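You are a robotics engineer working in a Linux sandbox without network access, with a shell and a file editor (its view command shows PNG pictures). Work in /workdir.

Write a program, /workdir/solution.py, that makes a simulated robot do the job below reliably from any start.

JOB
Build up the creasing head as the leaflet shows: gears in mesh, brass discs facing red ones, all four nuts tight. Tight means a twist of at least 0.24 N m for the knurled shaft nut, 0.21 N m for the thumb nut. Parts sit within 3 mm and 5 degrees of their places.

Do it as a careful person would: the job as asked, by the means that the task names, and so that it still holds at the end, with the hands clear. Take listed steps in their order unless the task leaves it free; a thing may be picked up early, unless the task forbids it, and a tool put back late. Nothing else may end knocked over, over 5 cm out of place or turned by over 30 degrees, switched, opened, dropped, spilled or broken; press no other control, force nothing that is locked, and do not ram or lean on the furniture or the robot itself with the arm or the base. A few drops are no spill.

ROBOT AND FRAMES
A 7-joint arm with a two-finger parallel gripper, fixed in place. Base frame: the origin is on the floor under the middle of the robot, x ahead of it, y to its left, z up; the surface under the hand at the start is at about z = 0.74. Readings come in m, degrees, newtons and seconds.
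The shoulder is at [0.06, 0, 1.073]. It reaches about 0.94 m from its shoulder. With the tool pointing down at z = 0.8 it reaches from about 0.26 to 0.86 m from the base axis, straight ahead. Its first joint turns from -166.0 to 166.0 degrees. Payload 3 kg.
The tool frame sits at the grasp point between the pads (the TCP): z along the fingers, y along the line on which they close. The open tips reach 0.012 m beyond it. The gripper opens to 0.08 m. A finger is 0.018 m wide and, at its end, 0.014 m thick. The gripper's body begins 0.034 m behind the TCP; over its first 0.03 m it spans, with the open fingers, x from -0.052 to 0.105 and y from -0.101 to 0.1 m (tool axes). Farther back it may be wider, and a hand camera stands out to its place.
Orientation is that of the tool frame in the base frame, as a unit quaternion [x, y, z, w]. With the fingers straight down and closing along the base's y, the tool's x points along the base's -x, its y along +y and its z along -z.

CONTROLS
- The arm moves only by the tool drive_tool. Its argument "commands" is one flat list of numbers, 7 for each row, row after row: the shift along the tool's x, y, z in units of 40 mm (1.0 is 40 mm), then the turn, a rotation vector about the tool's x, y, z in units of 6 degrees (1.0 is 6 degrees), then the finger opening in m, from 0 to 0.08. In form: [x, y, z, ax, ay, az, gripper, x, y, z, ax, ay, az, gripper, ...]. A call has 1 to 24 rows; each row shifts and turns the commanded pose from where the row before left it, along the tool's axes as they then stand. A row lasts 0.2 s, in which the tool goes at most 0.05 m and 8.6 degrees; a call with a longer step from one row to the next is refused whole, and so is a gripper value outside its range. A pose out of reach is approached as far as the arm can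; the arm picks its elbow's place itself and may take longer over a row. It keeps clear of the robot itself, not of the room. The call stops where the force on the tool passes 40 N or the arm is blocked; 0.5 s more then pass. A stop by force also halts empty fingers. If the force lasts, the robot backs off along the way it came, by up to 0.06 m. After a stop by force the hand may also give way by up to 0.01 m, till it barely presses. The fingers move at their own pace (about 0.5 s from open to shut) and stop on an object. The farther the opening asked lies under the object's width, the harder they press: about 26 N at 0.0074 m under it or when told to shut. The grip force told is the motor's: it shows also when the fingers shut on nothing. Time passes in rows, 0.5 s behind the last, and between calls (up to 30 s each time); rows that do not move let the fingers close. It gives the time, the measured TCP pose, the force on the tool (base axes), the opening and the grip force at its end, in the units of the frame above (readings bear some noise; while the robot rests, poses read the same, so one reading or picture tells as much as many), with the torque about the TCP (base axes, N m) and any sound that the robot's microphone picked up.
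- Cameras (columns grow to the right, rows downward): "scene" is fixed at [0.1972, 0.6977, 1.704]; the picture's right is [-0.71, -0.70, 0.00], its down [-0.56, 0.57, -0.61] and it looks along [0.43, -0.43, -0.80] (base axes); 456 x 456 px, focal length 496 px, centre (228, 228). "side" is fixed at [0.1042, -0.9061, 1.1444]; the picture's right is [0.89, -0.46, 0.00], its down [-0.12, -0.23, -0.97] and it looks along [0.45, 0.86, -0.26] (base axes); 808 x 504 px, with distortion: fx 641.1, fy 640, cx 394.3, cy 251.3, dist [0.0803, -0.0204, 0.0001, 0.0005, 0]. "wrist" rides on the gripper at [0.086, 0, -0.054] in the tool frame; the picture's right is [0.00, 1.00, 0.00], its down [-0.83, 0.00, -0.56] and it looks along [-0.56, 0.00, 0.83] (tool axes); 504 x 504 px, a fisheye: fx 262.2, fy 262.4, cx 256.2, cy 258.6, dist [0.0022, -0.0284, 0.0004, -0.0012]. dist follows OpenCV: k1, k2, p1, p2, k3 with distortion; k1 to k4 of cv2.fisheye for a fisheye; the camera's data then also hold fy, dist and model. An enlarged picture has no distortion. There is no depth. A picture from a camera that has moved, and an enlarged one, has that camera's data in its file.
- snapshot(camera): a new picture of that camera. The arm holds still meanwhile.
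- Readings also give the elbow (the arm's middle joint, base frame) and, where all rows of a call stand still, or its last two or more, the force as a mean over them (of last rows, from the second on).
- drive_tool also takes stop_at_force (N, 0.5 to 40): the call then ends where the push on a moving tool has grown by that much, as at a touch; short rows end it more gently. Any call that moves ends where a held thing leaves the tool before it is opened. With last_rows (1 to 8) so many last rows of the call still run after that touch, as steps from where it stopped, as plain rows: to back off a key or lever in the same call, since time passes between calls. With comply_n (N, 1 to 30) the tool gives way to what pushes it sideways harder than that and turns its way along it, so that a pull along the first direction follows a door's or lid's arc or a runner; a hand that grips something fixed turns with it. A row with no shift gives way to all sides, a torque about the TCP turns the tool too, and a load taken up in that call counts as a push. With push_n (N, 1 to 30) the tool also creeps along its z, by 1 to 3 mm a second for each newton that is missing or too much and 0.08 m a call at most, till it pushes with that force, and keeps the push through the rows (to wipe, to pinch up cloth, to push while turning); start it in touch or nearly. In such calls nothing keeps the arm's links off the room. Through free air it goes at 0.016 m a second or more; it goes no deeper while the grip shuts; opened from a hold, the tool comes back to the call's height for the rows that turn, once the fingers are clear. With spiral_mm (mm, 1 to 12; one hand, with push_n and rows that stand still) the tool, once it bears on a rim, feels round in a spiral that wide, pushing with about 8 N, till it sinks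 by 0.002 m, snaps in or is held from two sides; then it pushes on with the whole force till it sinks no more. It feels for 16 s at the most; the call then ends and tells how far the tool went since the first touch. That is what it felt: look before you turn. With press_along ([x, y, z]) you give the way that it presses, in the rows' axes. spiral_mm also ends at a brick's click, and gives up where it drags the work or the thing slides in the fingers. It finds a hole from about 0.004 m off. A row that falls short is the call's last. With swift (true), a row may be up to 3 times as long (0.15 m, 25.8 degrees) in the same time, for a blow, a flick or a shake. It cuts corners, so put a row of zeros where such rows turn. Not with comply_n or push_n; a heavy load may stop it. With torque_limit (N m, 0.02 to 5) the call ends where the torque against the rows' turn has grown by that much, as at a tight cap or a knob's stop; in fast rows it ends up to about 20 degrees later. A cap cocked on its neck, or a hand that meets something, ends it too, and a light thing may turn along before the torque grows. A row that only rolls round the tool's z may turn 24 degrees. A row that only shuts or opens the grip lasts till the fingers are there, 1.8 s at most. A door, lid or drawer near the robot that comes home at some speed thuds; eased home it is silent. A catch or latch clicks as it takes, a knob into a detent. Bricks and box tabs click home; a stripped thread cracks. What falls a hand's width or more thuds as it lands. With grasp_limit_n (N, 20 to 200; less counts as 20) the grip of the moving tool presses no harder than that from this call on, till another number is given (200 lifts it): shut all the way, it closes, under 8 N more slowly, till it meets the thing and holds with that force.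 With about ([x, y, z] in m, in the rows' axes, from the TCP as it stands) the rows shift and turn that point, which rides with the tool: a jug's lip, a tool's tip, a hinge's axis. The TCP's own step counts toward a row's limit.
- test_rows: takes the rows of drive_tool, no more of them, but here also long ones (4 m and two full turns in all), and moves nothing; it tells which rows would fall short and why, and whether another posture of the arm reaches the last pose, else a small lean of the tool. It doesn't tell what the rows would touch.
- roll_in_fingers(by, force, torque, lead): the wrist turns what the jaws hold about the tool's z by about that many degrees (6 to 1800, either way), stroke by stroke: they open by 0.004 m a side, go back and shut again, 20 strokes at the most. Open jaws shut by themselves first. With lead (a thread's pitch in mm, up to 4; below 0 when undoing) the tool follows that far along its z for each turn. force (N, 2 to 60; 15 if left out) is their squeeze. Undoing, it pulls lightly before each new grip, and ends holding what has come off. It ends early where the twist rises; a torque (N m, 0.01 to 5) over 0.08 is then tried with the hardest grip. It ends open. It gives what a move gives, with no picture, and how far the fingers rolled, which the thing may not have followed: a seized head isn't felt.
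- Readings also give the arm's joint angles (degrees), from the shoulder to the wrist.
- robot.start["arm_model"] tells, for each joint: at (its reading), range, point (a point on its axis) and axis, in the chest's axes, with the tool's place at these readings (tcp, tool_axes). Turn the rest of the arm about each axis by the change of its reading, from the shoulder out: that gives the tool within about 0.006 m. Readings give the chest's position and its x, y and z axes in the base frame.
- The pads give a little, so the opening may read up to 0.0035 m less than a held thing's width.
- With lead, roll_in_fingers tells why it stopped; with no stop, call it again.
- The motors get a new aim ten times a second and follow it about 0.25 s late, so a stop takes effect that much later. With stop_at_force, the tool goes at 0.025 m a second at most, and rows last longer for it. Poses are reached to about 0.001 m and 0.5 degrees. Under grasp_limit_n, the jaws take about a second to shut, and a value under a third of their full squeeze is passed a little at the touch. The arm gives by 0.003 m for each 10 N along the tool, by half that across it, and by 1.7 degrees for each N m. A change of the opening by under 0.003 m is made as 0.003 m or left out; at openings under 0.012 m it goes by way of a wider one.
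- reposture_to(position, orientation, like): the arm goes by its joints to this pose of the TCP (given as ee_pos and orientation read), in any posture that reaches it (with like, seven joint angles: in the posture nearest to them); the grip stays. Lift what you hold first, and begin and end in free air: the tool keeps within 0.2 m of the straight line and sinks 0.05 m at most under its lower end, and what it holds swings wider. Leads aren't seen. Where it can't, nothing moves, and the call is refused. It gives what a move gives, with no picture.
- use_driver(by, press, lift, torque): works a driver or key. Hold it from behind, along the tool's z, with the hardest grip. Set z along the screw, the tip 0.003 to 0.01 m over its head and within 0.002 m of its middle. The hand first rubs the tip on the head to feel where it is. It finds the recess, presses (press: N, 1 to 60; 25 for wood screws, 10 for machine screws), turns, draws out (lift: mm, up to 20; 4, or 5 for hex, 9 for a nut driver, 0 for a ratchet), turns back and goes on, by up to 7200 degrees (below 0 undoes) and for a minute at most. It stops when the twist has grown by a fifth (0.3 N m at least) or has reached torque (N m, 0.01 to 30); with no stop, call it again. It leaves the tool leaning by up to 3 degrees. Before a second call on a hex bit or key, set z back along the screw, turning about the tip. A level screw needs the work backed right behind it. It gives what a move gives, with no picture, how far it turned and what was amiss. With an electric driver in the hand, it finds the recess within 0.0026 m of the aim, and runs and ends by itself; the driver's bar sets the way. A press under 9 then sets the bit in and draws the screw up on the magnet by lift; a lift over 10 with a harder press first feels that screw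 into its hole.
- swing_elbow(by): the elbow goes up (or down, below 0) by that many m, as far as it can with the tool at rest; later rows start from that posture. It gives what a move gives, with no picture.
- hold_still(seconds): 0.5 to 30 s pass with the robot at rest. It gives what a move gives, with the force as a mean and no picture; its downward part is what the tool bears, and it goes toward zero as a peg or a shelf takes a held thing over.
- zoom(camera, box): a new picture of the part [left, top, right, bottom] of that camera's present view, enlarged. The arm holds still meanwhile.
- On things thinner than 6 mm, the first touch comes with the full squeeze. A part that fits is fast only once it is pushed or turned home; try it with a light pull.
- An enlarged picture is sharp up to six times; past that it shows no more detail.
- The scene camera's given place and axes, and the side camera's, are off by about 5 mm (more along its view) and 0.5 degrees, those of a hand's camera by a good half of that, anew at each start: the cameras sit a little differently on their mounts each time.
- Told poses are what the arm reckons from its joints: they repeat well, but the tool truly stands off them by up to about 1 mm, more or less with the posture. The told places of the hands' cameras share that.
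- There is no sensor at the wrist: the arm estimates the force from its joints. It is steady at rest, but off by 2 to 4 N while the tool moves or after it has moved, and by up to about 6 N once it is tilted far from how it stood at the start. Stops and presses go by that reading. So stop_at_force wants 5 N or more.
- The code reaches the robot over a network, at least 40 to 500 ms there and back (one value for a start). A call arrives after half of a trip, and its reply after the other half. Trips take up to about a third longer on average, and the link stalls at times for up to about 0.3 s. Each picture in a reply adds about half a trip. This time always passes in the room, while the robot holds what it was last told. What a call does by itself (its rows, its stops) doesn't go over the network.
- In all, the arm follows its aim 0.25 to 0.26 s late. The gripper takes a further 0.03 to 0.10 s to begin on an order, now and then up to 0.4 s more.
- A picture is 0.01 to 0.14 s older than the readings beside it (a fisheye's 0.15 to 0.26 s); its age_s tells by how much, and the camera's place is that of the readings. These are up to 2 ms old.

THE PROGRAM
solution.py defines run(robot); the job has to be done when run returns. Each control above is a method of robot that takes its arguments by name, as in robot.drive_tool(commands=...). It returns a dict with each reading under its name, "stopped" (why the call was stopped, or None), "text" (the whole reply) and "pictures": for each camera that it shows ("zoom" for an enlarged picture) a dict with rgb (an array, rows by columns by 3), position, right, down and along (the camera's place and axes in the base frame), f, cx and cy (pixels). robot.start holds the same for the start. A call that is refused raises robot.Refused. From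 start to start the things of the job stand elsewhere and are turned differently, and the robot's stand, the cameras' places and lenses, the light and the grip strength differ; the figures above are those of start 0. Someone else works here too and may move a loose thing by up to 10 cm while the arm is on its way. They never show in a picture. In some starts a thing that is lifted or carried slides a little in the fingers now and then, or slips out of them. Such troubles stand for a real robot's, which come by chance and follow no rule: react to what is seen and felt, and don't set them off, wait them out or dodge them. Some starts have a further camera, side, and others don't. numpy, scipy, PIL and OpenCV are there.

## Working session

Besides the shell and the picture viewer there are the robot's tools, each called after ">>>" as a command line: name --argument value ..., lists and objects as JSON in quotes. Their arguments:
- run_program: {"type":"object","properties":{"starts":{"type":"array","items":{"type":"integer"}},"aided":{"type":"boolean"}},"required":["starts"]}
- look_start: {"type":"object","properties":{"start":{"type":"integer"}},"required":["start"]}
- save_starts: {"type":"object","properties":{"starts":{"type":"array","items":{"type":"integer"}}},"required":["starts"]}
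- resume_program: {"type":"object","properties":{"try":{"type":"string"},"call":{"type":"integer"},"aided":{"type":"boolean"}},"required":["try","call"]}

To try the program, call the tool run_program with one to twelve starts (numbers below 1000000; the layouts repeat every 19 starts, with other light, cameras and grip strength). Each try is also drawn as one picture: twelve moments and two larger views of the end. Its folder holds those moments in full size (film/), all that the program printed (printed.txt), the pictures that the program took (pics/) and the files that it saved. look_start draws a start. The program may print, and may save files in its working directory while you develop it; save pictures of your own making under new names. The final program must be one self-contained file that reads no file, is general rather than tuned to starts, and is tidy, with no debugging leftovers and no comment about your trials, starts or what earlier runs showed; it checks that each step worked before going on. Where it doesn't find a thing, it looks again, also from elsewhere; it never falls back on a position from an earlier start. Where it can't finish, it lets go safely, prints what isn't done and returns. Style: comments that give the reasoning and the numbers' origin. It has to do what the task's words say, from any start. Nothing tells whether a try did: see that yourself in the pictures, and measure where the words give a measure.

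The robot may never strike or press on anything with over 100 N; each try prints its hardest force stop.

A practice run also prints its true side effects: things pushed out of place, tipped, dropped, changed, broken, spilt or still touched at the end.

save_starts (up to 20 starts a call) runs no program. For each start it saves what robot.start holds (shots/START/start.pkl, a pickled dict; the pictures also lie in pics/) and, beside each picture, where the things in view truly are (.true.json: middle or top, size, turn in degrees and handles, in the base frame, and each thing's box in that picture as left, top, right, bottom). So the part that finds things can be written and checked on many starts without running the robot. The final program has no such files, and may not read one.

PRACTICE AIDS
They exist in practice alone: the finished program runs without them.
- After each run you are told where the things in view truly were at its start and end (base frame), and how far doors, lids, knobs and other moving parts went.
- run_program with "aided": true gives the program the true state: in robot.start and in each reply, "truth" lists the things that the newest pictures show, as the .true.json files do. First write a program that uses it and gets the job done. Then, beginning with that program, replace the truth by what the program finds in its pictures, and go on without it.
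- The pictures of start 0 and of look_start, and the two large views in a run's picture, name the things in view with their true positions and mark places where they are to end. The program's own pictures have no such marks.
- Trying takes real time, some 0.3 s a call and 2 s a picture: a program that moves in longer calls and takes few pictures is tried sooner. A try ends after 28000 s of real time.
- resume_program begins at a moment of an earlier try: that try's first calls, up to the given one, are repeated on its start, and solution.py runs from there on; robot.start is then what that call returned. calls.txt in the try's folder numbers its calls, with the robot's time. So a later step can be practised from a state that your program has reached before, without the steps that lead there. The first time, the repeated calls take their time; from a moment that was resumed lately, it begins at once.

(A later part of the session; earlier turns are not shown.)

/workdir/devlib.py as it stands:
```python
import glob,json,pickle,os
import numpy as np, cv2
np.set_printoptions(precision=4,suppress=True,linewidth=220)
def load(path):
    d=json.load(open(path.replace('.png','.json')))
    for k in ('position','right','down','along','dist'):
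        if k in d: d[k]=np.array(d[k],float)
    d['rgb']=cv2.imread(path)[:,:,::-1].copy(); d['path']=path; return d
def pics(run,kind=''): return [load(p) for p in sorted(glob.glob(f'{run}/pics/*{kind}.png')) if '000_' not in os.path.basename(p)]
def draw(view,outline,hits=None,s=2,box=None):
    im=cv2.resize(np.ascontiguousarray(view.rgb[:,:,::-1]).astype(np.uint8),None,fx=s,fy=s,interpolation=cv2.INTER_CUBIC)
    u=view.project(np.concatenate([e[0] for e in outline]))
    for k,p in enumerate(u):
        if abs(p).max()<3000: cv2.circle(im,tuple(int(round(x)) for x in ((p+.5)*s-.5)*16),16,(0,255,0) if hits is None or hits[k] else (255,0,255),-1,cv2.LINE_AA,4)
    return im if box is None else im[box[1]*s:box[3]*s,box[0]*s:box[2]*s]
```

```bash
cd /workdir && cat src/g_shapes.py src/h_base.py src/dev.py src/z_dev.py
```

```text
# ---------------------------------------------------------------- the parts' outlines
# In a part's own frame: z up from the middle of its underside, x along the bar or a gear's tooth.
def turned_outline(profile, eye, count=40):
    """What shows of a turned part. The profile lists (radius, height) from the underside's
    rim round the outside to the bore; an edge shows where a face next to it does, unless a
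    higher rim covers it."""
    corners = np.array(profile) * MM
    sides = np.diff(np.vstack([corners[0] * [0, 1], corners, corners[-1] * [1, 0]]), axis=0)
    normals = unit(sides[:, ::-1] * [1, -1])
    angles = (np.arange(count) + 0.5) * 2 * np.pi / count
    radial = np.stack([np.cos(angles), np.sin(angles), 0 * angles], 1)
    outline = []
    for k, (radius, z) in enumerate(corners):
        rays = unit(eye - radius * radial - z * UP)
        shows = (normals[k:k + 2] @ [np.sum(rays * radial, 1), rays[:, 2]]).max(0) > 0.1
        for rim, level in corners[k + 1:-2]:
            shows &= np.hypot(*(radius * radial + rays * (level - z) / rays[:, 2:]).T[:2]) > rim + 0.1 * MM
        outline.append(arc(z * UP, radius, angles[shows]))
        if k and normals[k, 0] > 0.95 and sides[k, 1] > 5.5 * MM:
            outline += flanks(np.zeros(3), radius, z - sides[k, 1], z, eye, count=int(sides[k, 1] / (3 * MM)) + 1)
    return outline


def outline_of(kind, eye):
    """A part's edges as seen from `eye`."""
    round_about = np.linspace(0, 2 * np.pi, 20, endpoint=False)
    top = kind.height * UP
    if kind is BAR:
        outline = [arc(top + [x, 0, 0], radius, round_about) for x, radius in BAR_HOLES]
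        for side in (-1, 1):
            x, y = np.array([BAR_HALF, 0, 0]), np.array([0, BAR.radius, 0])
            outline += [segment(top + side * y - x, top + side * y + x, side * unit(y), count=30),
                        segment(top + side * x - y, top + side * x + y, side * unit(x), count=5)]
        return outline
    outline = turned_outline(kind.profile, eye)
    if kind is GEAR:
        outline = outline[-2:] + [arc(top, GEAR_GROOVE, round_about)]
        for tooth in turn("z", np.arange(0, 360, TOOTH)[:, None]):
            for side in (-1, 1):
                root, tip = (tooth @ [radius, side * half, GEAR.height] for radius, half in TOOTH_FLANK)
                outline.append(segment(root, tip, side * tooth[:, 1], count=2))
    return outline


@dataclass
class Sighting:
    """A part's pose as fitted, how far that is off the expected one (x, y, z in m, then the
    tilt and the turn in degrees), and the share of its outline that was found."""
    place: np.ndarray
    axes: np.ndarray
    off: np.ndarray
    share: float


def locate(view, kind, place, axes, ranges, hides=None):
    """Looks for a part near the pose (place, axes). `ranges` gives from, to and step for each
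    figure of Sighting.off: all of these poses are tried, then the best is fitted."""
    def poses(off):
        turns = Rotation.from_euler("YZ", off[..., 3:], degrees=True).as_matrix()
        return place + off[..., :3] @ axes.T, axes @ turns

    def model(off):
        origin, turned = poses(off)
        return [(view, [(origin + points @ turned.T, tangents @ turned.T, outward @ turned.T, None)])]

    def samples(off):
        origin, turned = poses(off)
        outline = outline_of(kind, (view.eye - origin) @ turned)
        local = [np.concatenate([edge[k] for edge in outline]) for k in range(3)]
        world = origin + local[0] @ turned.T
        shown = view.holds(view.project(world), 3)
        if hides:
            shown &= ~hides(world)
        return [values[shown] for values in local]

    ranges = np.array(ranges, float)
    off = np.clip(0, ranges[:, 0], ranges[:, 1])
    points, tangents, outward = samples(off)
    if len(points) < 20:
        return Sighting(place, axes, off, 0.0)
    scale = view.focal[0] * MM / np.linalg.norm(place - view.eye)
    tries = np.stack(np.meshgrid(*[np.arange(low, high + step / 2, step) for low, high, step in ranges]), -1)
    tries = tries.reshape(-1, 5)
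    normals = in_picture(view, model(off)[0][1])[1]
    origins, turns = poses(tries)
    off = tries[np.argmax(edge_scores(view, origins[:, None] + points @ turns.swapaxes(1, 2), normals, 0.4 * scale))]
    for reaches in ((1.2, 0.8), (0.6, 0.4, 0.3)):
        points, tangents, outward = samples(off)
        if len(points) < 20:
            return Sighting(place, axes, off, 0.0)
        off, (hits,) = fit_outlines(model, off, ranges[:, 2], np.maximum(scale * np.array(reaches), 1.5))
    return Sighting(*poses(off), off, hits.mean())


# ---------------------------------------------------------------- finding the base
def patches(mask, grid):
    """The middles of the mask's patches that are about as large as a label."""
    _, _, stats, middles = cv2.connectedComponentsWithStats(np.uint8(mask))
    step = grid[1, 0, 0] - grid[0, 0, 0]
    return [grid[0, 0] + step * np.array([middle[1], middle[0], 0])
            for area, middle in zip(stats[1:, 4] * step ** 2, middles[1:]) if 1e-4 <= area <= 9e-4]


def spot_base(view, table):
    """Looks for a red and a yellow label side by side at the edge of a green plate.
    Gives the share of the plate that shows green and the base, or None."""
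    grid = floor_grid(np.arange(-0.3, 1.1, 0.002), np.arange(-1.0, 1.0, 0.002), table + PLATE_TOP)
    rgb, seen = view.colours(grid)
    red, blue, _ = np.moveaxis(tint(rgb), -1, 0)
    yellows = patches(seen & (blue < -0.55) & (red > 0.1) & (red < 0.5), grid)
    plate = np.meshgrid(np.linspace(-0.025, 0.04, 8), np.linspace(-0.1, 0.1, 25))
    most, best = 0.35, None
    for first in patches(seen & (red > 0.5), grid):
        for second in yellows:
            span = second - first
            if abs(np.linalg.norm(span) - 2 * SHAFT_Y) < 10 * MM:
                labels = Frame((first + second) / 2, np.degrees(np.arctan2(-span[0], span[1])))
                base = Base(labels.at(-LABEL_X.mean(), 0, -PLATE_TOP), labels.yaw)
                rgb, shown = view.colours(base.at(*plate, PLATE_TOP))
                share = np.mean(shown & (tint(rgb)[..., 0] < -0.12) & (tint(rgb)[..., 1] < -0.05))
                if share > most:
                    most, best = share, base
    return most, best


def base_outline(base, eye):
    """The edges of the bare base: labels, plate, washers and uprights."""
    x, y, _ = base.axes.T
    round_about = np.linspace(0, 2 * np.pi, 20, endpoint=False)
    outline = []
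    for side in (-1, 1):
        label = base.at(LABEL_X[:, None], side * LABEL_Y, PLATE_TOP)
        for k, out in enumerate((-1, 1)):
            outline += [segment(*label[k], out * x, LESS_RED, 12), segment(*label[:, k], out * side * y, LESS_RED, 6)]
        ends = np.array([-1, 1])
        outline += [segment(*base.at(side * PLATE_HALF[0], ends * PLATE_HALF[1], PLATE_RIM), side * x, -LESS_RED, 20),
                    segment(*base.at(ends * PLATE_HALF[0], side * PLATE_HALF[1], PLATE_RIM), side * y, -LESS_RED, 10)]
        shaft, post = base.at(0, side * SHAFT_Y, 0), base.at(0, side * POST_Y, 0)
        outline += flanks(post, POST_RADIUS, PLATE_TOP + 10 * MM, POST_TOP, eye, BRIGHTER, 16)
        outline += flanks(shaft, SHAFT_RADIUS, PLATE_TOP, STACK_TOP - 4 * MM, eye, None, 10)
        outline += [arc(shaft + WASHER_RIM * UP, WASHER_RADIUS, round_about, -BRIGHTER),
                    arc(shaft + SHAFT_TOP * UP, SHAFT_TIP, round_about),
                    arc(post + STUD_TOP * UP, STUD_TIP, round_about), arc(post + POST_TOP * UP, POST_RADIUS, round_about)]
    return outline


def calibrate(views, base, mount, height_known):
    """Fits the base's place and the hand camera's mount to pictures taken with the hand turned
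    various ways. Gives both, and the share of the base's edges that were found."""
    def model(values):
        for view in views:
            view.set_mount(values[:6])
        return [(view, base_outline(Base(values[6:9], values[9]), view.eye)) for view in views]

    spread = [3 * MM] * 3 + [0.005] * 3 + [5 * MM, 5 * MM, 0.01 * MM if height_known else 2 * MM, 1.0]
    values, hits = fit_outlines(model, [*mount, *base.origin, base.yaw], spread, [10, 8, 6, 4, 3, 2, 2])
    return Base(values[6:9], values[9]), values[:6], np.concatenate(hits).mean()

class Trace:
    def __init__(s, robot):
        s._r = robot; s.start = robot.start; s.Refused = robot.Refused; s.n = 0; s.log = []; s.f = open('trace.txt', 'w'); s.t0=time.time()
        s.last = robot.start
    def __getattr__(s, name):
        def call(**kw):
            import pickle
            try:
                r = getattr(s._r, name)(**kw)
            except s.Refused as e:
                s.f.write(f'REFUSED {name} {e}\n'); s.f.flush(); raise
            s.n += 1
            if 'ee_pos' in r: s.last = r
            rec = {k: v for k, v in r.items() if k not in ('pictures',)}
            s.log.append((s.n, name, kw, rec, {k: s.last[k] for k in ('ee_pos', 'orientation', 'joint angles', 'gripper_width')}))
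            a = {k: (v if k != 'commands' else len(v)//7) for k, v in kw.items()}
            line = f'{s.n} [{time.time()-s.t0:.0f}] {name} {a}'
            if 'ee_pos' in r:
                line += ' ' + ' '.join(f'{r[k]}' for k in ('clock', 'ee_pos', 'orientation', 'contact_force', 'torque', 'gripper_width', 'grip_force', 'joint angles', 'stopped'))
                line += ' ' + str({k: v for k, v in r.items() if k not in ('clock', 'ee_pos', 'orientation', 'contact_force', 'torque', 'gripper_width', 'grip_force', 'joint angles', 'stopped', 'text', 'pictures', 'truth', 'elbow', 'chest position', 'chest axes', "joints allow a turn about the tool's z of")})
            elif name == 'test_rows': line += ' ' + r['text']
            s.f.write(line + '\n'); s.f.flush()
            return r
        return call
    def save(s):
        import pickle
        pickle.dump(s.log, open('trace.pkl', 'wb'))


# ================================================================= DEV
import pickle, os, traceback
KINDS={k.name:k for k in RINGS+(BAR,)}
def dump(job,step,robot):
    b=job.bench; a=job.arm
    st={k:v for k,v in a.robot.start.items() if k!='pictures'}; st['pictures']={'wrist':a.lens}
    d=dict(step=step,call=robot.n,start=st,mount=a.mount,seats=a.seats,seat=a.seat,opening=a.opening,place=a.place,axes=a.axes,base=(b.base.origin,b.base.yaw),leaflet=b.leaflet and (b.leaflet.origin,b.leaflet.yaw),
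           parts=[(p.kind.name,p.place,p.doubt,p.yaw) for p in b.parts],stack=b.stack,bridged=b.bridged,bare=b.bare,
           job={k:v for k,v in job.__dict__.items() if k not in('arm','bench','held','grasp')})
    pickle.dump(d,open(f'state{step}.pkl','wb'))
def restore(robot,path):
    d=pickle.load(open(path,'rb')); now=robot.start; robot.start=d['start']; robot.n=d['call']
    job=Job(robot); a=job.arm; a.reading=now; a.mount=d['mount']; a.seats=d['seats']; a.seat=d['seat']; a.opening=d['opening']; a.place=d['place']; a.axes=d['axes']
    b=job.bench=Bench(Base(*d['base']),a.shoulder); b.leaflet=d['leaflet'] and Frame(*d['leaflet']); b.parts=[Part(KINDS[n],p,q,y) for n,p,q,y in d['parts']]
    b.stack=d['stack']; b.bridged=d['bridged']; b.bare=d['bare']; job.__dict__.update(d['job'])
    return job,d['step']
LOG=open('log.txt','w'); ROBOT=None
def log(*a):
    LOG.write(f'[{ROBOT.n} {ROBOT.last.get("clock",0):.0f}s] '+' '.join(str(x) for x in a)+'\n'); LOG.flush()
def mm(v): return np.round(np.array(v)*1000,1).tolist()
_locate=locate
def locate(view,kind,place,axes,ranges,hides=None):
    import inspect
    s=_locate(view,kind,place,axes,ranges,hides); who=inspect.stack()[1].function
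    log('  ',who,kind.name,f'share {s.share:.2f}',mm(s.off[:3]),s.off[3:].round(1).tolist())
    os.makedirs('fits',exist_ok=True)
    pickle.dump(dict(picture=view.picture,eye=view.eye,axes=view.axes,kind=kind.name,place=place,paxes=axes,ranges=ranges,off=s.off,share=s.share,who=who,tool=(JOB.arm.place,JOB.arm.axes,JOB.arm.opening)),open(f'fits/{ROBOT.n:04d}_{who}.pkl','wb'))
    return s
def wrapm(cls,name,fmt):
    f=getattr(cls,name)
    def g(self,*a,**k):
        r=f(self,*a,**k); log(name,fmt(self,a,r)); return r
    setattr(cls,name,g)
def gtxt(j,g,room): return 'NONE' if g is None else f'yaw {g.yaw-j.base.yaw:.0f} tilt {g.tilt} op {g.opening*1000:.0f} lift {g.lift*1000:.0f} aside {g.aside*1000:.0f} room {room*1000:.1f}'
wrapm(Job,'choose',lambda j,a,r:f'{r[0].kind.name} at {mm(j.base.local(r[0].place)[:2])} doubt {r[0].doubt*1000:.1f} {gtxt(j,r[1],r[2])}')
wrapm(Job,'take',lambda j,a,r:f'width {j.arm.width} grip {j.arm.reading["grip_force"]} z {j.arm.reading["ee_pos"][2]} F {j.arm.force} swivel {j.arm.swivel:.0f}')
wrapm(Job,'set_down',lambda j,a,r:f'{mm(j.base.local(j.bench.parts[-1].place)[:2])} z {j.arm.reading["ee_pos"][2]}')
wrapm(Job,'feel_table',lambda j,a,r:f'{r:.4f} was {j.table:.4f} F {j.arm.force}')
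wrapm(Job,'survey',lambda j,a,r:f'base {mm(j.base.origin)} {j.base.yaw:.2f} mount {mm(j.arm.mount)} parts '+' '.join(f'{k.name.split()[-2]}:{sum(p.kind is k for p in j.bench.parts)}' for k in KINDS.values()))
wrapm(Job,'start_nut',lambda j,a,r:f'underside {r:.4f}')
wrapm(Job,'run_down',lambda j,a,r:f'z {j.arm.place[2]:.4f} yaw {j.arm.yaw:.0f}')
wrapm(Job,'tighten',lambda j,a,r:f'{r:.2f} yaw {j.arm.yaw:.0f}')
wrapm(Job,'search',lambda j,a,r:a[0].name)
wrapm(Job,'let_go',lambda j,a,r:f'z {j.arm.reading["ee_pos"][2]} yaw {j.arm.yaw-j.base.yaw:.1f}')
_print=print
def print(*a): _print(*a); log('PRINT',*a)
def run(robot):
    global ROBOT,JOB
    robot=ROBOT=Trace(robot); t0=time.time()
    try:
        if RESUME: JOB,first=restore(robot,RESUME)
        else:
            JOB=Job(robot); JOB.survey(); first=FIRST
        job=JOB
        if HOOK: HOOK(job)
        for k,(name,*call) in enumerate(job.steps()):
            if k<first: continue
            if k>=LAST: break
            dump(job,k,robot); log(f'== {k} {name}')
            job.attempt(*call)
        else: k+=1
        dump(job,k,robot); job.rise(); _print('done',k,f'sim {robot.last["clock"]:.0f}s real {time.time()-t0:.0f}s')
    except Exception as e:
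        _print(traceback.format_exc()[-700:]); log(traceback.format_exc())
    robot.save()
HOOK=None; RESUME=None; LAST=99; FIRST=0
```

```bash
cd /workdir && cat src/i_job.py
```

```text
# ---------------------------------------------------------------- the job
TRAVEL = 0.24                       # the TCP's height on the way: a held part clears the studs by 40 mm
HOVER = 45 * MM                     # over a grasp: the fingers clear the tallest loose part
DEPTH = TIP_LENGTH + TIP_GAP        # from the TCP to the underside of a part taken off the table
RELEASE = SHAFT_TOP - 28 * MM       # the TCP's lowest over a shaft: the palm clears its tip by 6 mm
LAYERS = [(GEAR, GEAR), (BLUE, BLUE), (RED, BRASS), (YELLOW, YELLOW), (RED, BRASS), (GREEN, GREEN), (RED, BRASS)]


@dataclass(frozen=True)
class Thread:
    """Where a nut goes: its underside's height as it meets the upright's tip, as the thread takes
    it, and when it is home. `swing` is how far the hand may turn to either side there."""
    nut: Kind
    y: float
    tip: float
    start: float
    seat: float
    pitch: float
    twist: float
    swing: float


ON_SHAFT = Thread(SHAFT_NUT, SHAFT_Y, SHAFT_TOP, 146 * MM, STACK_TOP, 1.75 * MM, 0.24, 50)
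ON_STUD = Thread(THUMB_NUT, POST_Y, STUD_TOP, 180.5 * MM, POST_TOP + BAR.height, 1.25 * MM, 0.21, 119)


class Mishap(Exception):
    """Something went wrong that another attempt may mend."""


class Stuck(Exception):
    """The job cannot go on."""


class Job:
    def __init__(self, robot):
        self.arm = Arm(robot)
        self.bench = None
        self.held = None            # the kind of part in the hand,
        self.grasp = None           # how it was taken
        self.width = 0.0            # and how wide it read then
        self.failures = []          # places where taking a part went wrong
        self.gear_turn = 0.0

    @property
    def base(self):
        return self.bench.base

    @property
    def table(self):
        return self.base.origin[2]

    # ------------------------------------------------------------ moving
    def check(self, arrived=True):
        if self.held and abs(self.arm.width - self.width) > 4 * MM:
            name, self.held = self.held.name, None
            raise Mishap(f"the {name} slipped out of the fingers")
        if not arrived:
            raise Mishap(f"the arm did not get through: {self.arm.reading['stopped']}")

    def rise(self):
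        climb = self.table + TRAVEL - self.arm.place[2]
        if climb > 2 * MM:
            self.check(self.arm.shift(climb * UP, step=0.04))

    def travel(self, spot, yaw, tilt=0.0, opening=None, height=TRAVEL):
        """Goes straight up and then over to above the spot; by way of an inner circle if the
        leaflet is in the way or the arm too short."""
        arm, goal = self.arm, np.array([*spot[:2], self.table + height])
        self.rise()
        self.bench.swivel = arm.swivel
        points = self.bench.obstacles()
        if any(self.bench.room(*pose, OPEN, points) < 0 for pose in arm.path(goal, yaw, tilt, 0.05)[:-1]):
            here, there = (arm.shoulder * [1, 1, 0] + turn("z", arm.bearing(place)) @ [0.5, 0, goal[2]]
                           for place in (arm.place, goal))
            self.check(arm.move(here))
            self.check(arm.move(there, yaw, tilt))
        self.check(arm.move(goal, yaw, tilt, opening))
        self.bench.swivel = arm.swivel

    def lower(self, z, row=4 * MM):
        """Goes down to a height, and tells whether it got there without bearing on anything.
        A mere rub may stop it too, so it goes on slowly as long as that gains ground."""
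        while True:
            before = self.arm.place[2]
            arrived = self.arm.shift((z - before) * UP, row, stop_at_force=7)
            self.check()
            if arrived or before - self.arm.place[2] < 1.5 * MM:
                return arrived
            row = 1 * MM

    # ------------------------------------------------------------ looking
    def plan_of(self, view, place, axes, opening):
        middle = view.eye + 0.2 * view.axes[2]
        return Plan(view, [*middle[:2], self.table], 0.45, lambda points: (
            self.bench.hides(view.eye, points) | hand_hides(view.eye, points, place, axes, opening)))

    def look_round(self):
        view = self.arm.look()
        self.bench.take_in(self.plan_of(view, self.arm.place, self.arm.axes, self.arm.opening))
        return view

    def find_base(self):
        """Spots the base in the first pictures, or else from further places."""
        arm, table = self.arm, 0.74     # as the task gives it; it is felt later
        pictures = arm.robot.start["pictures"]
        _, base = max((spot_base(View(picture), table) for picture in pictures.values()), key=lambda found: found[0])
        for bearing in (0, -35, 35, -70, 70):
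            if base:
                break
            arm.move(arm.shoulder * [1, 1, 0] + turn("z", bearing) @ [0.55, 0, table + 0.34], bearing, 0.0)
            _, base = spot_base(arm.look(), table)
        if not base:
            raise Stuck("the base is nowhere to be seen")
        self.bench = Bench(base, arm.shoulder)

    def feel_table(self):
        """The table's height as the arm reckons it, from a light touch with shut fingers."""
        spots = self.bench.free_spots(THUMB_NUT, self.base.origin)
        for spot in spots[:30:10]:
            self.travel(spot, self.arm.yaw, opening=0.0)
            self.check(self.arm.shift((HOVER + DEPTH - TRAVEL) * UP))
            if self.lower(self.table + DEPTH + 5 * MM) and not self.lower(self.table + DEPTH - 8 * MM, 1 * MM):
                self.arm.rest()
                return self.arm.reading["ee_pos"][2] - TIP_LENGTH
        raise Stuck("the table could not be felt")

    def survey(self):
        """Looks at the table from three sides and at the base from above, and works out the
        camera's mount, the base's place, the leaflet's and those of the parts."""
        arm = self.arm
        self.find_base()
        shots, close = [], []
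        side = np.sign(self.base.local(arm.place)[1]) or 1
        for y in (0.26 * side, 0, -0.26 * side):
            self.check(arm.move(self.base.at(-0.14, y, 0.34), self.base.yaw, 0.0))
            shots.append((arm.look(), arm.place, arm.axes, OPEN))
        for turned in (0, -85, 90, 175):
            self.check(arm.move(self.base.at(0, 0, 0.26), arm.bearing(self.base.origin) + turned))
            shots.append((arm.look(), arm.place, arm.axes, OPEN))
            if turned == 0:
                self.bench.base = spot_base(shots[-1][0], self.table)[1] or self.base
            if turned in (0, 175):
                close.append(arm.look(self.base.at(0, np.array([-1, 1]) * PLATE_HALF[1], PLATE_TOP)))
        views = [shot[0] for shot in shots] + close
        self.bench.base, arm.mount, share = calibrate(views, self.base, arm.mount, False)
        if share < 0.4:
            raise Stuck("what was taken for the base does not look like it from close by")
        self.bench.leaflet = find_leaflet([self.plan_of(*shot) for shot in shots[:3]], self.base)
        self.bench.take_in(self.plan_of(*shots[1]))
        # With the fingers always down, a lower camera and a higher table look the same.
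        felt = Base([*self.base.origin[:2], self.feel_table()], self.base.yaw)
        self.bench.base, arm.mount, _ = calibrate(views, felt, arm.mount, True)
        self.bench.parts = []
        for shot in shots:
            self.bench.take_in(self.plan_of(*shot))

    def search(self, kind):
        """Looks at the table from one place after another till a part of this kind shows."""
        base = self.base
        places = [base.at(x, y, 0) for x, y in ((-0.15, 0), (0, 0.2), (0, -0.2), (0.05, 0), (-0.15, 0.4), (-0.15, -0.4))]
        for turned in (0, 175, 90, -85):
            for place in places:
                if posture(self.arm.shoulder, place + 0.32 * UP, facing(self.arm.bearing(place) + turned), 0):
                    self.travel(place, self.arm.bearing(place) + turned, opening=OPEN, height=0.32)
                    self.look_round()
                    if any(part.kind is kind for part in self.bench.parts):
                        return
        raise Stuck(f"no {kind.name} is to be found")

    def inspect(self):
        """How the held part sits in the fingers, which it may have slid in."""
        arm, kind = self.arm, self.held
        view = arm.look([arm.place + 40 * MM * way for way in (*arm.axes.T[:2], *-arm.axes.T[:2])])
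        ranges = [(-10 * MM, 10 * MM, 1 * MM), (0, 0, 1 * MM), (-10 * MM, 3 * MM, 1 * MM), (-24, 24, 6),
                  (-9, 6, 3) if kind is GEAR else (0, 0, 0.1)]
        return locate(view, kind, arm.place + DEPTH * arm.axes[:, 2], arm.axes * [-1, 1, -1], ranges)

    def behold(self, kind, seat, highest):
        """Looks from the front for a part at its seat on the base, or up to `highest` above it."""
        base = self.base
        self.travel(seat - 0.09 * base.axes[:, 0], base.yaw, opening=OPEN,
                    height=max(TRAVEL, seat[2] - self.table + 0.11))
        half = BAR_HALF if kind is BAR else kind.radius + 10 * MM
        view = self.arm.look([seat + base.axes @ [0, y, z] for y in (-half, half) for z in (0, highest + kind.height)])
        ranges = [(0, 0, 0.3 * MM), (0, 0, 0.3 * MM), (-2 * MM, highest, 0.5 * MM), (0, 0, 0.1),
                  (-9, 7.5, 1.5) if kind is GEAR else (0, 0, 0.1)]
        return locate(view, kind, seat, turn("z", base.yaw + 90), ranges)

    # ------------------------------------------------------------ taking parts off the table
    def choose(self, kind):
        """A part of this kind: one that can be taken upright, if there is any."""
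        if not any(part.kind is kind for part in self.bench.parts):
            self.search(kind)

        def rank(part):
            failed = sum(np.linalg.norm(part.place - place) < 20 * MM for place in self.failures)
            return failed, np.linalg.norm(part.place - self.arm.place) + 20 * part.doubt

        self.bench.swivel = 0.0
        parts = sorted((part for part in self.bench.parts if part.kind is kind), key=rank)
        options = []
        for part in parts:
            grasp, room = self.bench.grasp(part)
            options.append((part, grasp, room))
            if grasp and grasp.plain:
                return options[-1]
        return max(options, key=lambda option: option[2] - rank(option[0])[0])

    def hover(self, part, grasp, room):
        """Brings the hand over the part and looks where it now lies."""
        arm, goal = self.arm, grasp.place(part.place)
        self.travel(goal, grasp.yaw, grasp.tilt, grasp.opening)
        if abs(arm.swivel) > 4:
            arm.lift_elbow()
        down = (goal[2] + HOVER - arm.place[2]) * UP
        self.check(arm.shift(down, 0.036) if room > 3 * MM else arm.shift(down, 0.02, stop_at_force=8))
        view = self.look_round()
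        near = [other for other in self.bench.parts
                if other.kind is part.kind and np.linalg.norm(other.place - part.place) < 20 * MM]
        if near:
            part, turns = near[0], {GEAR: (-9, 6, 3), BAR: (-3, 3, 1)}.get(part.kind, (0, 0, 0.1))
            ranges = [(-6 * MM, 6 * MM, 1 * MM)] * 2 + [(0, 0, 0.2 * MM), (0, 0, 0.1), turns]
            seen = locate(view, part.kind, part.place, turn("z", part.yaw), ranges, lambda points: (
                self.bench.hides(view.eye, points)
                | hand_hides(view.eye, points, arm.place, arm.axes, arm.opening)))
            if seen.share > 0.4:
                part.place, part.doubt = np.array([*seen.place[:2], self.table]), 0.7 * MM
                part.yaw += seen.off[4] * (part.kind is BAR)
                return part
            self.bench.parts.remove(part)
        self.failures.append(part.place)
        raise Mishap(f"the {part.kind.name} is not where it was seen")

    def take(self, part, grasp, room):
        """Takes a part off the table."""
        arm, bench = self.arm, self.bench
        for _ in range(3):
            part = self.hover(part, grasp, room)
            if part.kind is BAR:
                grasp = replace(grasp, yaw=grasp.yaw + wrap(part.yaw - grasp.yaw, 180))
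            goal, bench.swivel = grasp.place(part.place), arm.swivel
            if bench.room(goal, grasp.axes, grasp.opening, bench.obstacles()) > min(room, 1 * MM) - 1.5 * MM:
                break
            grasp, room = bench.grasp(part)
            if not grasp:
                raise Mishap(f"there is no room for the hand at the {part.kind.name}")
        else:
            raise Mishap(f"the hand finds no way to the {part.kind.name}")
        self.check(arm.move(goal + HOVER * UP, grasp.yaw, grasp.tilt))
        self.lower(goal[2])
        if arm.place[2] < goal[2] + 2.5 * MM:
            arm.grip(0.0)
            # The pads give by up to 3.5 mm.
            if -4 * MM < arm.width - 2 * part.kind.radius < 2 * MM:
                bench.parts.remove(part)
                self.held, self.grasp, self.width = part.kind, grasp, arm.width
                return
            arm.grip(grasp.opening)
        self.failures.append(part.place)
        raise Mishap(f"the fingers did not get round the {part.kind.name}")

    def set_down(self):
        """Puts the held part on a free spot in front of the base, as level as it was taken."""
        arm, bench, kind = self.arm, self.bench, self.held
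        for spot in bench.free_spots(kind, arm.place)[:200:4]:
            yaws = bench.yaws(spot, self.base.yaw + 90, 180) if kind is BAR else bench.yaws(spot, arm.yaw, 15)
            ways = [Grasp(yaw, self.grasp.tilt, 2 * kind.radius + 10 * MM, self.grasp.lift) for yaw in yaws]
            way, room = bench.roomiest([ways], spot)
            if room > 3 * MM:
                break
        else:
            raise Stuck(f"there is no free spot for the {kind.name}")
        goal = way.place(spot)
        self.travel(goal, way.yaw, way.tilt)
        self.check(arm.shift((goal[2] + HOVER - arm.place[2]) * UP, 0.036))
        if self.lower(goal[2] + 12 * MM):
            self.lower(goal[2] - 1 * MM, 1.5 * MM)
        if arm.place[2] > goal[2] + 13 * MM:
            bench.bare[np.linalg.norm(bench.front - spot, axis=-1) < 40 * MM] = False
            raise Mishap("something lies where the part was to be put down")
        self.held = None
        arm.grip(way.opening)
        bench.parts.append(Part(kind, spot, 8 * MM, way.yaw))

    def fetch(self, kind):
        """Ends with a part held upright. One that could only be reached askew is put down in
        the open and taken anew."""
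        for _ in range(4):
            if self.held and not self.grasp.plain:
                self.set_down()
            if self.held:
                return
            part, grasp, room = self.choose(kind)
            if not grasp:
                raise Stuck(f"the hand cannot get at the {kind.name}")
            self.take(part, grasp, room)
        raise Mishap(f"the {kind.name} could not be taken upright")

    def present(self, kind, seat, yaw, crooked):
        """Fetches a part and holds it over its seat. Gives the middle of its underside in the
        tool's axes, and how it is turned. More tilt than `crooked` calls for a new grasp."""
        self.fetch(kind)
        self.travel(seat, yaw)
        seen = self.inspect()
        if seen.share < 0.4 or abs(seen.off[3]) > crooked:
            self.set_down()
            raise Mishap(f"the {kind.name} has slid in the fingers")
        middle = seen.off[0] + kind.height / 2 * np.sin(np.radians(seen.off[3]))
        return np.array([-middle, 0, DEPTH - seen.off[2]]), seen.off[4]

    def line_up(self, foot, offset, yaw):
        """Brings the held part's underside straight over a point, and then down to it."""
        arm, goal = self.arm, foot - facing(yaw) @ offset
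        self.check(arm.move(np.array([*goal[:2], arm.place[2]]), yaw, 0.0))
        self.check(arm.shift((goal[2] - arm.place[2]) * UP, 0.02))

    def let_go(self):
        kind, self.held = self.held, None
        self.arm.grip(2 * kind.radius + 10 * MM)

    # ------------------------------------------------------------ the steps
    def put_ring(self, kind, side):
        """Threads a ring on a shaft as far as the hand can go; it slides down the rest."""
        base, yaw = self.base, self.base.yaw + 90
        seat = base.at(0, side * SHAFT_Y, self.bench.stack[side])
        offset, turned = self.present(kind, seat, yaw, 4.0)
        if kind is GEAR and side > 0:
            yaw += wrap(TOOTH / 2 - self.gear_turn - turned, TOOTH)
        self.line_up(base.at(0, side * SHAFT_Y, SHAFT_TOP + 6 * MM), offset, yaw)
        if not self.lower(max(self.table + RELEASE, seat[2] + offset[2] + 2 * MM)):
            raise Mishap(f"the {kind.name} did not go over the shaft")
        self.let_go()
        seen = self.behold(kind, seat, 16 * MM)
        if seen.share < 0.3 or abs(seen.off[2]) > 2.5 * MM:
            raise Stuck(f"the {kind.name} has not gone down to its seat")
        self.gear_turn = seen.off[4]
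        self.bench.stack[side] += kind.height

    def roll_gear(self, side, height, way):
        """Rolls a gear on its shaft by a tooth, with a fingertip's edge as the rack. The hand leans
        back from the shafts, and its middle stands in the gap between shaft and post."""
        arm, base, opening, stroke = self.arm, self.base, 53 * MM, 10 * MM
        edge = np.array([-9 * MM, -side * (opening / 2 + 7 * MM), TIP_LENGTH])
        points = self.bench.obstacles()
        points = points[np.linalg.norm(points - base.at(0, side * SHAFT_Y, height), axis=1) > GEAR.radius + 8 * MM]

        def place(tilt, ahead, along):
            return base.at(ahead - GEAR.radius, side * SHAFT_Y + way * along, height) - facing(base.yaw, tilt) @ edge

        def room(tilt):
            return min(self.bench.room(place(tilt, 0, along), facing(base.yaw, tilt), opening, points)
                       for along in (-stroke / 2, stroke / 2))

        tilt = max((-24, -28, -20), key=lambda tilt: min(room(tilt), 0))
        start = place(tilt, -7 * MM, -stroke / 2)
        self.travel(start, base.yaw, tilt, opening)
        self.check(arm.shift((start[2] + HOVER - arm.place[2]) * UP, 0.02))
        self.check(self.lower(start[2]))
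        self.check(arm.move(start))
        arm.shift(11 * MM * base.axes[:, 0], 1 * MM, stop_at_force=6)
        arm.shift(1 * MM * base.axes[:, 0])
        arm.shift(way * stroke * base.axes[:, 1], 1.5 * MM, stop_at_force=15)
        self.check(arm.shift(-8 * MM * base.axes[:, 0]))

    def put_bar(self):
        arm, yaw = self.arm, self.base.yaw + 90
        seat = self.base.at(0, 0, POST_TOP)
        offset, _ = self.present(BAR, seat, yaw, 2.5)
        self.line_up(self.base.at(0, 0, STUD_TOP + 8 * MM), offset, yaw)
        self.lower(seat[2] + offset[2] - 2 * MM, 1.5 * MM)
        if arm.place[2] - offset[2] > seat[2] + 4 * MM:
            raise Mishap("the bar did not go over the studs")
        self.let_go()
        self.bench.bridged = True
        seen = self.behold(BAR, seat, 16 * MM)
        if seen.share < 0.3 or abs(seen.off[2]) > 2.5 * MM:
            raise Stuck("the bar does not lie on the posts")

    def start_nut(self, thread, seat, first):
        """Sets a nut on its thread and turns it in till a light pull no longer lifts it.
        Gives its underside's height."""
        arm, sweep = self.arm, 2 * thread.swing
        offset, _ = self.present(thread.nut, seat, first, 2.5)
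        start = self.table + thread.start + offset[2]
        # The camera is least sure along its line of sight, so that is the way to try other places.
        for nudge in (0, 1.3 * MM, -2.6 * MM):
            offset[0] += nudge
            self.line_up(seat + (thread.tip - thread.seat + 5 * MM) * UP, offset, first)
            if self.lower(start + 4 * MM, 2.5 * MM):
                self.lower(start - 4 * MM, 1 * MM)
            if arm.place[2] < start + 2.5 * MM:
                break
            self.check(arm.shift((self.table + thread.tip + offset[2] + 5 * MM - arm.place[2]) * UP, 0.01))
        else:
            raise Mishap(f"the {thread.nut.name} did not go over the tip")
        touch = arm.place[2] - offset[2]
        feed = thread.pitch * sweep / 360
        poses = []
        for share in np.linspace(0, 1, int(sweep / 8) + 2):
            axes = facing(first - share * sweep)
            poses.append((np.array([*seat[:2], touch - 1.5 * MM - share * feed]) - axes @ offset, axes, 0.0))
        self.check(arm.follow(poses))
        low = arm.reading["ee_pos"][2]
        arm.shift(4 * MM * UP, 1.1 * MM)
        arm.rest()
        risen = arm.reading["ee_pos"][2] - low
        arm.shift(-2.5 * MM * UP)
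        self.check()
        if risen > 1.5 * MM:
            raise Mishap(f"the thread did not take the {thread.nut.name}")
        self.let_go()
        return touch - feed

    def wind_back(self, thread, seat, underside, first):
        """Brings the open fingers round the nut at the start of a stroke."""
        arm = self.arm
        arm.opening = 2 * thread.nut.radius + 10 * MM
        self.check(arm.roll(arm.yaw - first))
        self.check(arm.move(np.array([*seat[:2], max(underside, seat[2] + 1 * MM) + DEPTH]), first, 0.0))

    def run_down(self, thread, seat, underside, first):
        """Turns the nut stroke by stroke till the twist rises, or a turn more than it should take."""
        arm = self.arm
        while underside > seat[2] - thread.pitch:
            self.wind_back(thread, seat, underside, first)
            arm.grip(0.0)
            free = arm.roll(2 * thread.swing, torque_limit=0.35)
            arm.grip(2 * thread.nut.radius + 10 * MM)
            if not free:
                return
            underside -= thread.pitch * thread.swing / 180

    def tighten(self, thread):
        """Turns on in small steps, and gives the greatest twist that the nut has stood."""
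        arm, most = self.arm, 0.0
        slack = arm.twist
        arm.grip(0.0)
        for _ in range(30):
            arm.roll(3)
            if arm.twist - slack > thread.twist + 0.12:
                wound = arm.twist
                arm.grip(2 * thread.nut.radius + 10 * MM)
                slack = arm.twist
                most = max(most, wound - slack)
                if most > thread.twist + 0.06:
                    return most
                arm.grip(0.0)
        arm.grip(2 * thread.nut.radius + 10 * MM)
        return most

    def put_nut(self, thread, side):
        arm = self.arm
        seat = self.base.at(0, side * thread.y, thread.seat)
        first = (self.base.yaw + 90 if thread is ON_SHAFT else arm.bearing(seat) + 45) + thread.swing
        underside = self.start_nut(thread, seat, first)
        for _ in range(4):
            self.run_down(thread, seat, underside, first)
            self.wind_back(thread, seat, seat[2], first)
            twist = self.tighten(thread)
            seen = self.behold(thread.nut, seat, 16 * MM)
            if seen.share > 0.3 and abs(seen.off[2]) < 1.5 * MM and twist > thread.twist + 0.02:
                return
            underside = seen.place[2]
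            self.travel(seat, first, opening=2 * thread.nut.radius + 10 * MM)
            self.lower(max(underside, seat[2] + 1 * MM) + DEPTH)
        raise Stuck(f"the {thread.nut.name} does not get tight")

    def steps(self):
        """The leaflet's steps: what each is called, and the call that does it."""
        sides = {-1: "red label's", 1: "yellow label's"}
        steps = [(f"{kind.name} on the {sides[side]} shaft", self.put_ring, kind, side)
                 for layer in LAYERS for side, kind in zip(sides, layer)]
        steps += [(f"shaft nut on the {sides[side]} shaft", self.put_nut, ON_SHAFT, side) for side in sides]
        steps.append(("bridge bar", self.put_bar))
        return steps + [(f"thumb nut on the {sides[side]} side", self.put_nut, ON_STUD, side) for side in sides]

    def attempt(self, action, *arguments):
        for _ in range(8):
            try:
                return action(*arguments)
            except Mishap as mishap:
                print(f"Trying again: {mishap}.")
                try:
                    self.rise()
                    if not self.held:
                        self.arm.grip(OPEN)
                        self.look_round()
                except Mishap as further:
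                    print(f"Also: {further}.")
        raise Stuck("too many attempts went wrong")
```

View /workdir/start0/pics/000_side.png

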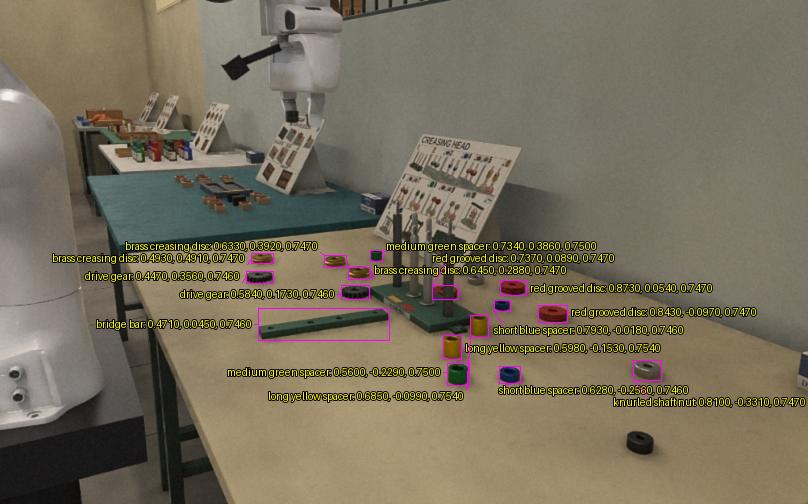

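```bash
cd /workdir && ls runs | tail -30; ls runs/022_start0; cat lib.py; cat t_feas.py; cat tr.py
```

```text
005_start5
006_start10
006_start11
006_start12
006_start13
006_start14
006_start15
006_start16
006_start17
006_start6
006_start7
006_start8
006_start9
007_start18
008_start0
009_start0
010_start0
011_start0
012_start0
013_start0
014_start0
015_start0
016_start0
017_start0
018_start0
019_start0
020_start1
020_start3
021_start0
022_start0
calls.txt
film
film.png
fits
log.txt
pics
printed.txt
solution.py
state0.pkl
trace.pkl
trace.txt
from devlib import *; from mont import mont
import sys
for f in sorted(glob.glob('/workdir/src/[a-i]_*.py')): exec(open(f).read())
cal=pickle.load(open('/workdir/cal.pkl','rb'))
KINDS={k.name:k for k in RINGS+(BAR,)}
MP=np.array([0.0862,0,-0.0541]); MA=Rotation.from_matrix([[0,1,0],[-0.8268,0,-0.5626],[-0.5626,0,0.8268]]).as_matrix()
def tool(v):
    axes=v.told_axes.T@MA; return v.told_eye-axes@MP,axes
def show(v,kind,s,sc=1):
    o=[(s.place+e[0]@s.axes.T,) for e in outline_of(kind,(v.eye-s.place)@s.axes)]
    return draw(v,o,None,sc)
def getfit(path):
    d=pickle.load(open(path,'rb')); v=View(d['picture']); v.eye=d['eye']; v.axes=d['axes']; d['view']=v; d['K']=KINDS[d['kind']]
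    off=d['off']; d['s']=Sighting(d['place']+d['paxes']@off[:3],d['paxes']@Rotation.from_euler('YZ',off[3:],degrees=True).as_matrix(),off,d['share']); d['path']=path
    return d
def crop(d,s=None,size=400,overlay=True,gain=1.0):
    v=d['view']; s=s or d['s']; k=d['K']; P=np.concatenate([s.place+e[0]@s.axes.T for e in outline_of(k,(v.eye-s.place)@s.axes)])
    u=v.project(P); u=u[u[:,0]>-1e3]; c=(u.min(0)+u.max(0))/2; h=np.ptp(u,axis=0).max()*0.62; f=size/2/h
    M=np.array([[f,0,size/2-f*c[0]],[0,f,size/2-f*c[1]]]); im=cv2.warpAffine(np.clip(v.rgb[:,:,::-1]*gain,0,255).astype(np.uint8),M,(size,size),flags=cv2.INTER_CUBIC)
    if overlay:
        for p in u: cv2.circle(im,tuple(int(x) for x in (M@[*p,1])*16),16,(0,255,0),-1,cv2.LINE_AA,4)
    cv2.putText(im,f"{os.path.basename(d['path'])[:-4]} {s.share:.2f}",(3,14),0,0.45,(0,255,255),1)
    return im
def state(path):
    d=pickle.load(open(path,'rb')); b=Bench(Base(*d['base']),np.array([.06,0,1.073])); b.leaflet=d['leaflet'] and Frame(*d['leaflet']); b.parts=[Part(KINDS[n],p,q,y) for n,p,q,y in d['parts']]
    b.stack=d['stack']; b.bridged=d['bridged']; b.bare=d['bare']; return b
from lib import *
PP=pickle.load(open('parts.pkl','rb')); K={k.name:k for k in RINGS+(BAR,)}
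def bench(n):
    q=cal[n]; base=Base([*q[6:8],0.74],q[9]); b=Bench(base,np.array([.06,0,1.073])); b.leaflet=Frame([*PP[n][1][0][:2],0.74],PP[n][1][1])
    b.parts=[Part(K[nm],np.array([*p[:2],0.74]),d,y) for nm,p,d,y in PP[n][0]]
    b.parts=[p for p in b.parts if not b.under_leaflet(p.place)]
    return b
def txt(b,g,r): return 'NONE' if g is None else f'{g.yaw-b.base.yaw:.0f},{g.tilt}{"L" if g.lift else ""}{"A" if g.aside else ""},{r*1000:.0f}'
if __name__=='__main__':
  for n in map(int,sys.argv[1:]):
    b=bench(n); out=[]; t0=time.time(); c=0
    for p in b.parts:
        res=[]
        for top in (WASHER_TOP,0.148):
            b.stack={-1:top,1:top}; b.bridged=top>0.1 and p.kind is THUMB_NUT
            res.append(b.grasp(p))
        if any(g is None or g.lift or r<0.001 for g,r in res):
            out.append(f"{p.kind.name.split()[-2]}{(b.base.local(p.place)[:2]*1000).round().astype(int).tolist()} "+'/'.join(txt(b,*x) for x in res))
        c+=res[1][0] is None or not res[1][0].plain
    print(n,f'{time.time()-t0:.0f}s staged',c,'; '.join(out),flush=True)
from lib import *
for n,name,kw,rec,last in pickle.load(open(f'runs/{sys.argv[1]}/trace.pkl','rb')):
    if int(sys.argv[2])<=n<=int(sys.argv[3]) and 'ee_pos' in rec:
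        A=Rotation.from_quat(rec['orientation']).as_matrix(); c=np.array(kw.get('commands',[0]*7)).reshape(-1,7)
        print(n,name[0],len(c),(c[:,:3].sum(0)*40).round(1).tolist(),round(c[:,5].sum()*6),'|',(np.array(rec['ee_pos'])*1000).round(1).tolist(),round(np.degrees(np.arctan2(-A[0,1],A[1,1])),1),rec['contact_force'],rec['torque'][2],rec['gripper_width'],(rec['stopped'] or '')[8:40],*[v for k,v in rec.items() if 'sound' in k or 'heard' in k])
```

```bash
cd /workdir && sed -i 's/    b.parts=\[p for p in b.parts if not b.under_leaflet(p.place)\]/    b.parts=[p for p in b.parts if not (b.leaflet.local(p.place)[0]>0 and abs(b.leaflet.local(p.place)[1])<LEAFLET_HALF+0.012)]/' t_feas.py && (python3 t_feas.py 0 1 2 3 4 5 6 7 8 9 > /tmp/f1 & python3 t_feas.py 10 11 12 13 14 15 16 17 18 > /tmp/f2; wait; cat /tmp/f1 /tmp/f2)
```

```text
0 3s staged 5 
1 3s staged 4 
2 11s staged 6 shaft[186, -42] 22,-12L,5/22,-12L,5; blue[160, -122] -90,-12LA,2/-90,-12LA,2
3 4s staged 6 
4 3s staged 6 
5 8s staged 5 bridge[-70, -7] NONE/NONE; yellow[88, 98] 60,4L,5/165,-4L,5; blue[36, -136] 135,-16LA,4/135,-16LA,4
6 6s staged 8 bridge[-106, 25] -81,0LA,2/99,36LA,3
7 2s staged 3 
8 5s staged 6 
9 9s staged 7 drive[104, 139] 120,32LA,4/120,32LA,4
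10 12s staged 5 red[145, -62] 135,8LA,-1/135,8LA,-1
11 3s staged 6 
12 2s staged 4 
13 4s staged 7 bridge[-116, -48] 94,0,1/94,0LA,3
14 4s staged 4 
15 3s staged 4 
16 6s staged 4 brass[78, 36] -15,12,3/158,-8L,0
17 7s staged 7 bridge[-88, 75] NONE/NONE; green[233, -75] 172,24L,5/172,24L,3
18 12s staged 6 shaft[150, -47] NONE/NONE; blue[89, 70] 150,-8L,3/158,-8L,4; yellow[97, 3] 45,0L,4/150,0L,4
```

```bash
cd /workdir && tail -32 runs/021_start0/solution.py; cat runs/021_start0/log.txt | cut -c1-200 | tail -20; tail -25 runs/022_start0/solution.py; cat runs/022_start0/log.txt | cut -c1-200
```

```text
    try:
        if RESUME: JOB,first=restore(robot,RESUME)
        else:
            JOB=Job(robot); JOB.survey(); first=FIRST
        job=JOB
        if HOOK: HOOK(job)
        for k,(name,*call) in enumerate(job.steps()):
            if k<first: continue
            if k>=LAST: break
            dump(job,k,robot); log(f'== {k} {name}')
            job.attempt(*call)
        else: k+=1
        dump(job,k,robot); job.rise(); _print('done',k,f'sim {robot.last["clock"]:.0f}s real {time.time()-t0:.0f}s')
    except Exception as e:
        _print(traceback.format_exc()[-700:]); log(traceback.format_exc())
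    robot.save()
HOOK=None; RESUME=None; LAST=99; FIRST=0
LAST=0
def HOOK(job):
    arm,b=job.arm,job.bench
    def press(part,g,by):
        goal=g.place(part.place); job.travel(goal,g.yaw,g.tilt,g.opening); arm.shift((goal[2]+0.02-arm.place[2])*UP); job.lower(goal[2]+0.004); job.lower(goal[2]-0.004,0.001)
        _print('touch',mm(arm.place-goal),arm.force); arm.shift(-0.0025*UP); _print(arm.force)
        arm.shift(by,0.005); _print('dragged',arm.force,arm.reading['stopped']); job.rise(); job.look_round()
        _print([mm(p.place-part.place) for p in b.parts if p.kind is part.kind],mm(by))
    bar=[p for p in b.parts if p.kind is BAR][0]
    press(bar,Grasp(bar.yaw%180-90,0,0.08,BAR.height),np.array([0,0.03,0]))
    nut=min([p for p in b.parts if p.kind is SHAFT_NUT],key=lambda p:p.place[1])
    press(nut,Grasp(0,-8,0.08,0.014,0.047),np.array([-0.04,0,0]))
    job.attempt(job.put_ring,GEAR,-1); job.gear_turn+=9
    try: job.attempt(job.put_ring,GEAR,1)
    except Stuck as e: _print(e)
[22 45s] feel_table 0.7399 was 0.7384 F [-0.3 -1.1  0.6]
[22 45s] survey base [661.2, 49.6, 739.9] -0.00 mount [-1.5, -1.1, -6.5, -6.9, -0.5, -5.6] parts drive:2 blue:2 yellow:2 green:2 brass:3 red:3 shaft:2 thumb:2 bridge:1
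[41 87s] choose drive gear at [-75.0, 122.8] doubt 2.3 yaw 112 tilt 0 op 71 lift 0 aside 0 room 5.0
[45 96s]    hover drive gear share 0.72 [-0.8, -0.9, -0.0] [-0.0, 2.7]
[48 103s] take width 0.0542 grip 26.0 z 0.7535 F [ 0.5 -0.6  1.4] swivel 16
[51 106s]    inspect drive gear share 0.61 [0.5, -0.3, 0.6] [-0.7, -1.9]
[55 115s] let_go z 0.8859 yaw 90.0
[58 120s]    behold drive gear share 0.61 [-0.1, 0.1, -0.6] [0.0, 8.2]
[58 120s] choose drive gear at [-212.7, 304.9] doubt 2.9 yaw 90 tilt 0 op 71 lift 0 aside 0 room 5.0
[62 126s]    hover drive gear share 0.74 [-0.6, -1.9, -0.0] [0.0, -6.7]
[65 134s] take width 0.0538 grip 25.9 z 0.7533 F [-0.5 -1.   3.5] swivel 17
[68 138s]    inspect drive gear share 0.62 [-0.1, -0.3, 0.5] [-0.9, -6.9]
[72 146s] let_go z 0.8868 yaw 88.8
[75 150s]    behold drive gear share 0.29 [0.3, -0.0, 7.1] [0.0, -7.0]
    robot=ROBOT=Trace(robot); t0=time.time()
    try:
        if RESUME: JOB,first=restore(robot,RESUME)
        else:
            JOB=Job(robot); JOB.survey(); first=FIRST
        job=JOB
        if HOOK: HOOK(job)
        for k,(name,*call) in enumerate(job.steps()):
            if k<first: continue
            if k>=LAST: break
            dump(job,k,robot); log(f'== {k} {name}')
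            job.attempt(*call)
        else: k+=1
        dump(job,k,robot); job.rise(); _print('done',k,f'sim {robot.last["clock"]:.0f}s real {time.time()-t0:.0f}s')
    except Exception as e:
        _print(traceback.format_exc()[-700:]); log(traceback.format_exc())
    robot.save()
HOOK=None; RESUME=None; LAST=99; FIRST=0
LAST=0; RESUME='/workdir/runs/021_start0/state0.pkl'
def HOOK(job):
    job.arm.take_reading()
    for side,h,way in ((-1,0.026,1),(1,0.034,1),(-1,0.026,-1)):
        job.roll_gear(side,h,way)
        for sd in (-1,1): s=job.behold(GEAR,job.base.at(0,sd*SHAFT_Y,WASHER_TOP),0.016)
        if s.off[2]<0.002: break
[86 169s]    behold drive gear share 0.62 [-0.0, 0.1, 0.1] [0.0, -6.5]
[88 171s]    behold drive gear share 0.66 [-0.1, 0.1, 0.3] [0.0, -4.1]
```

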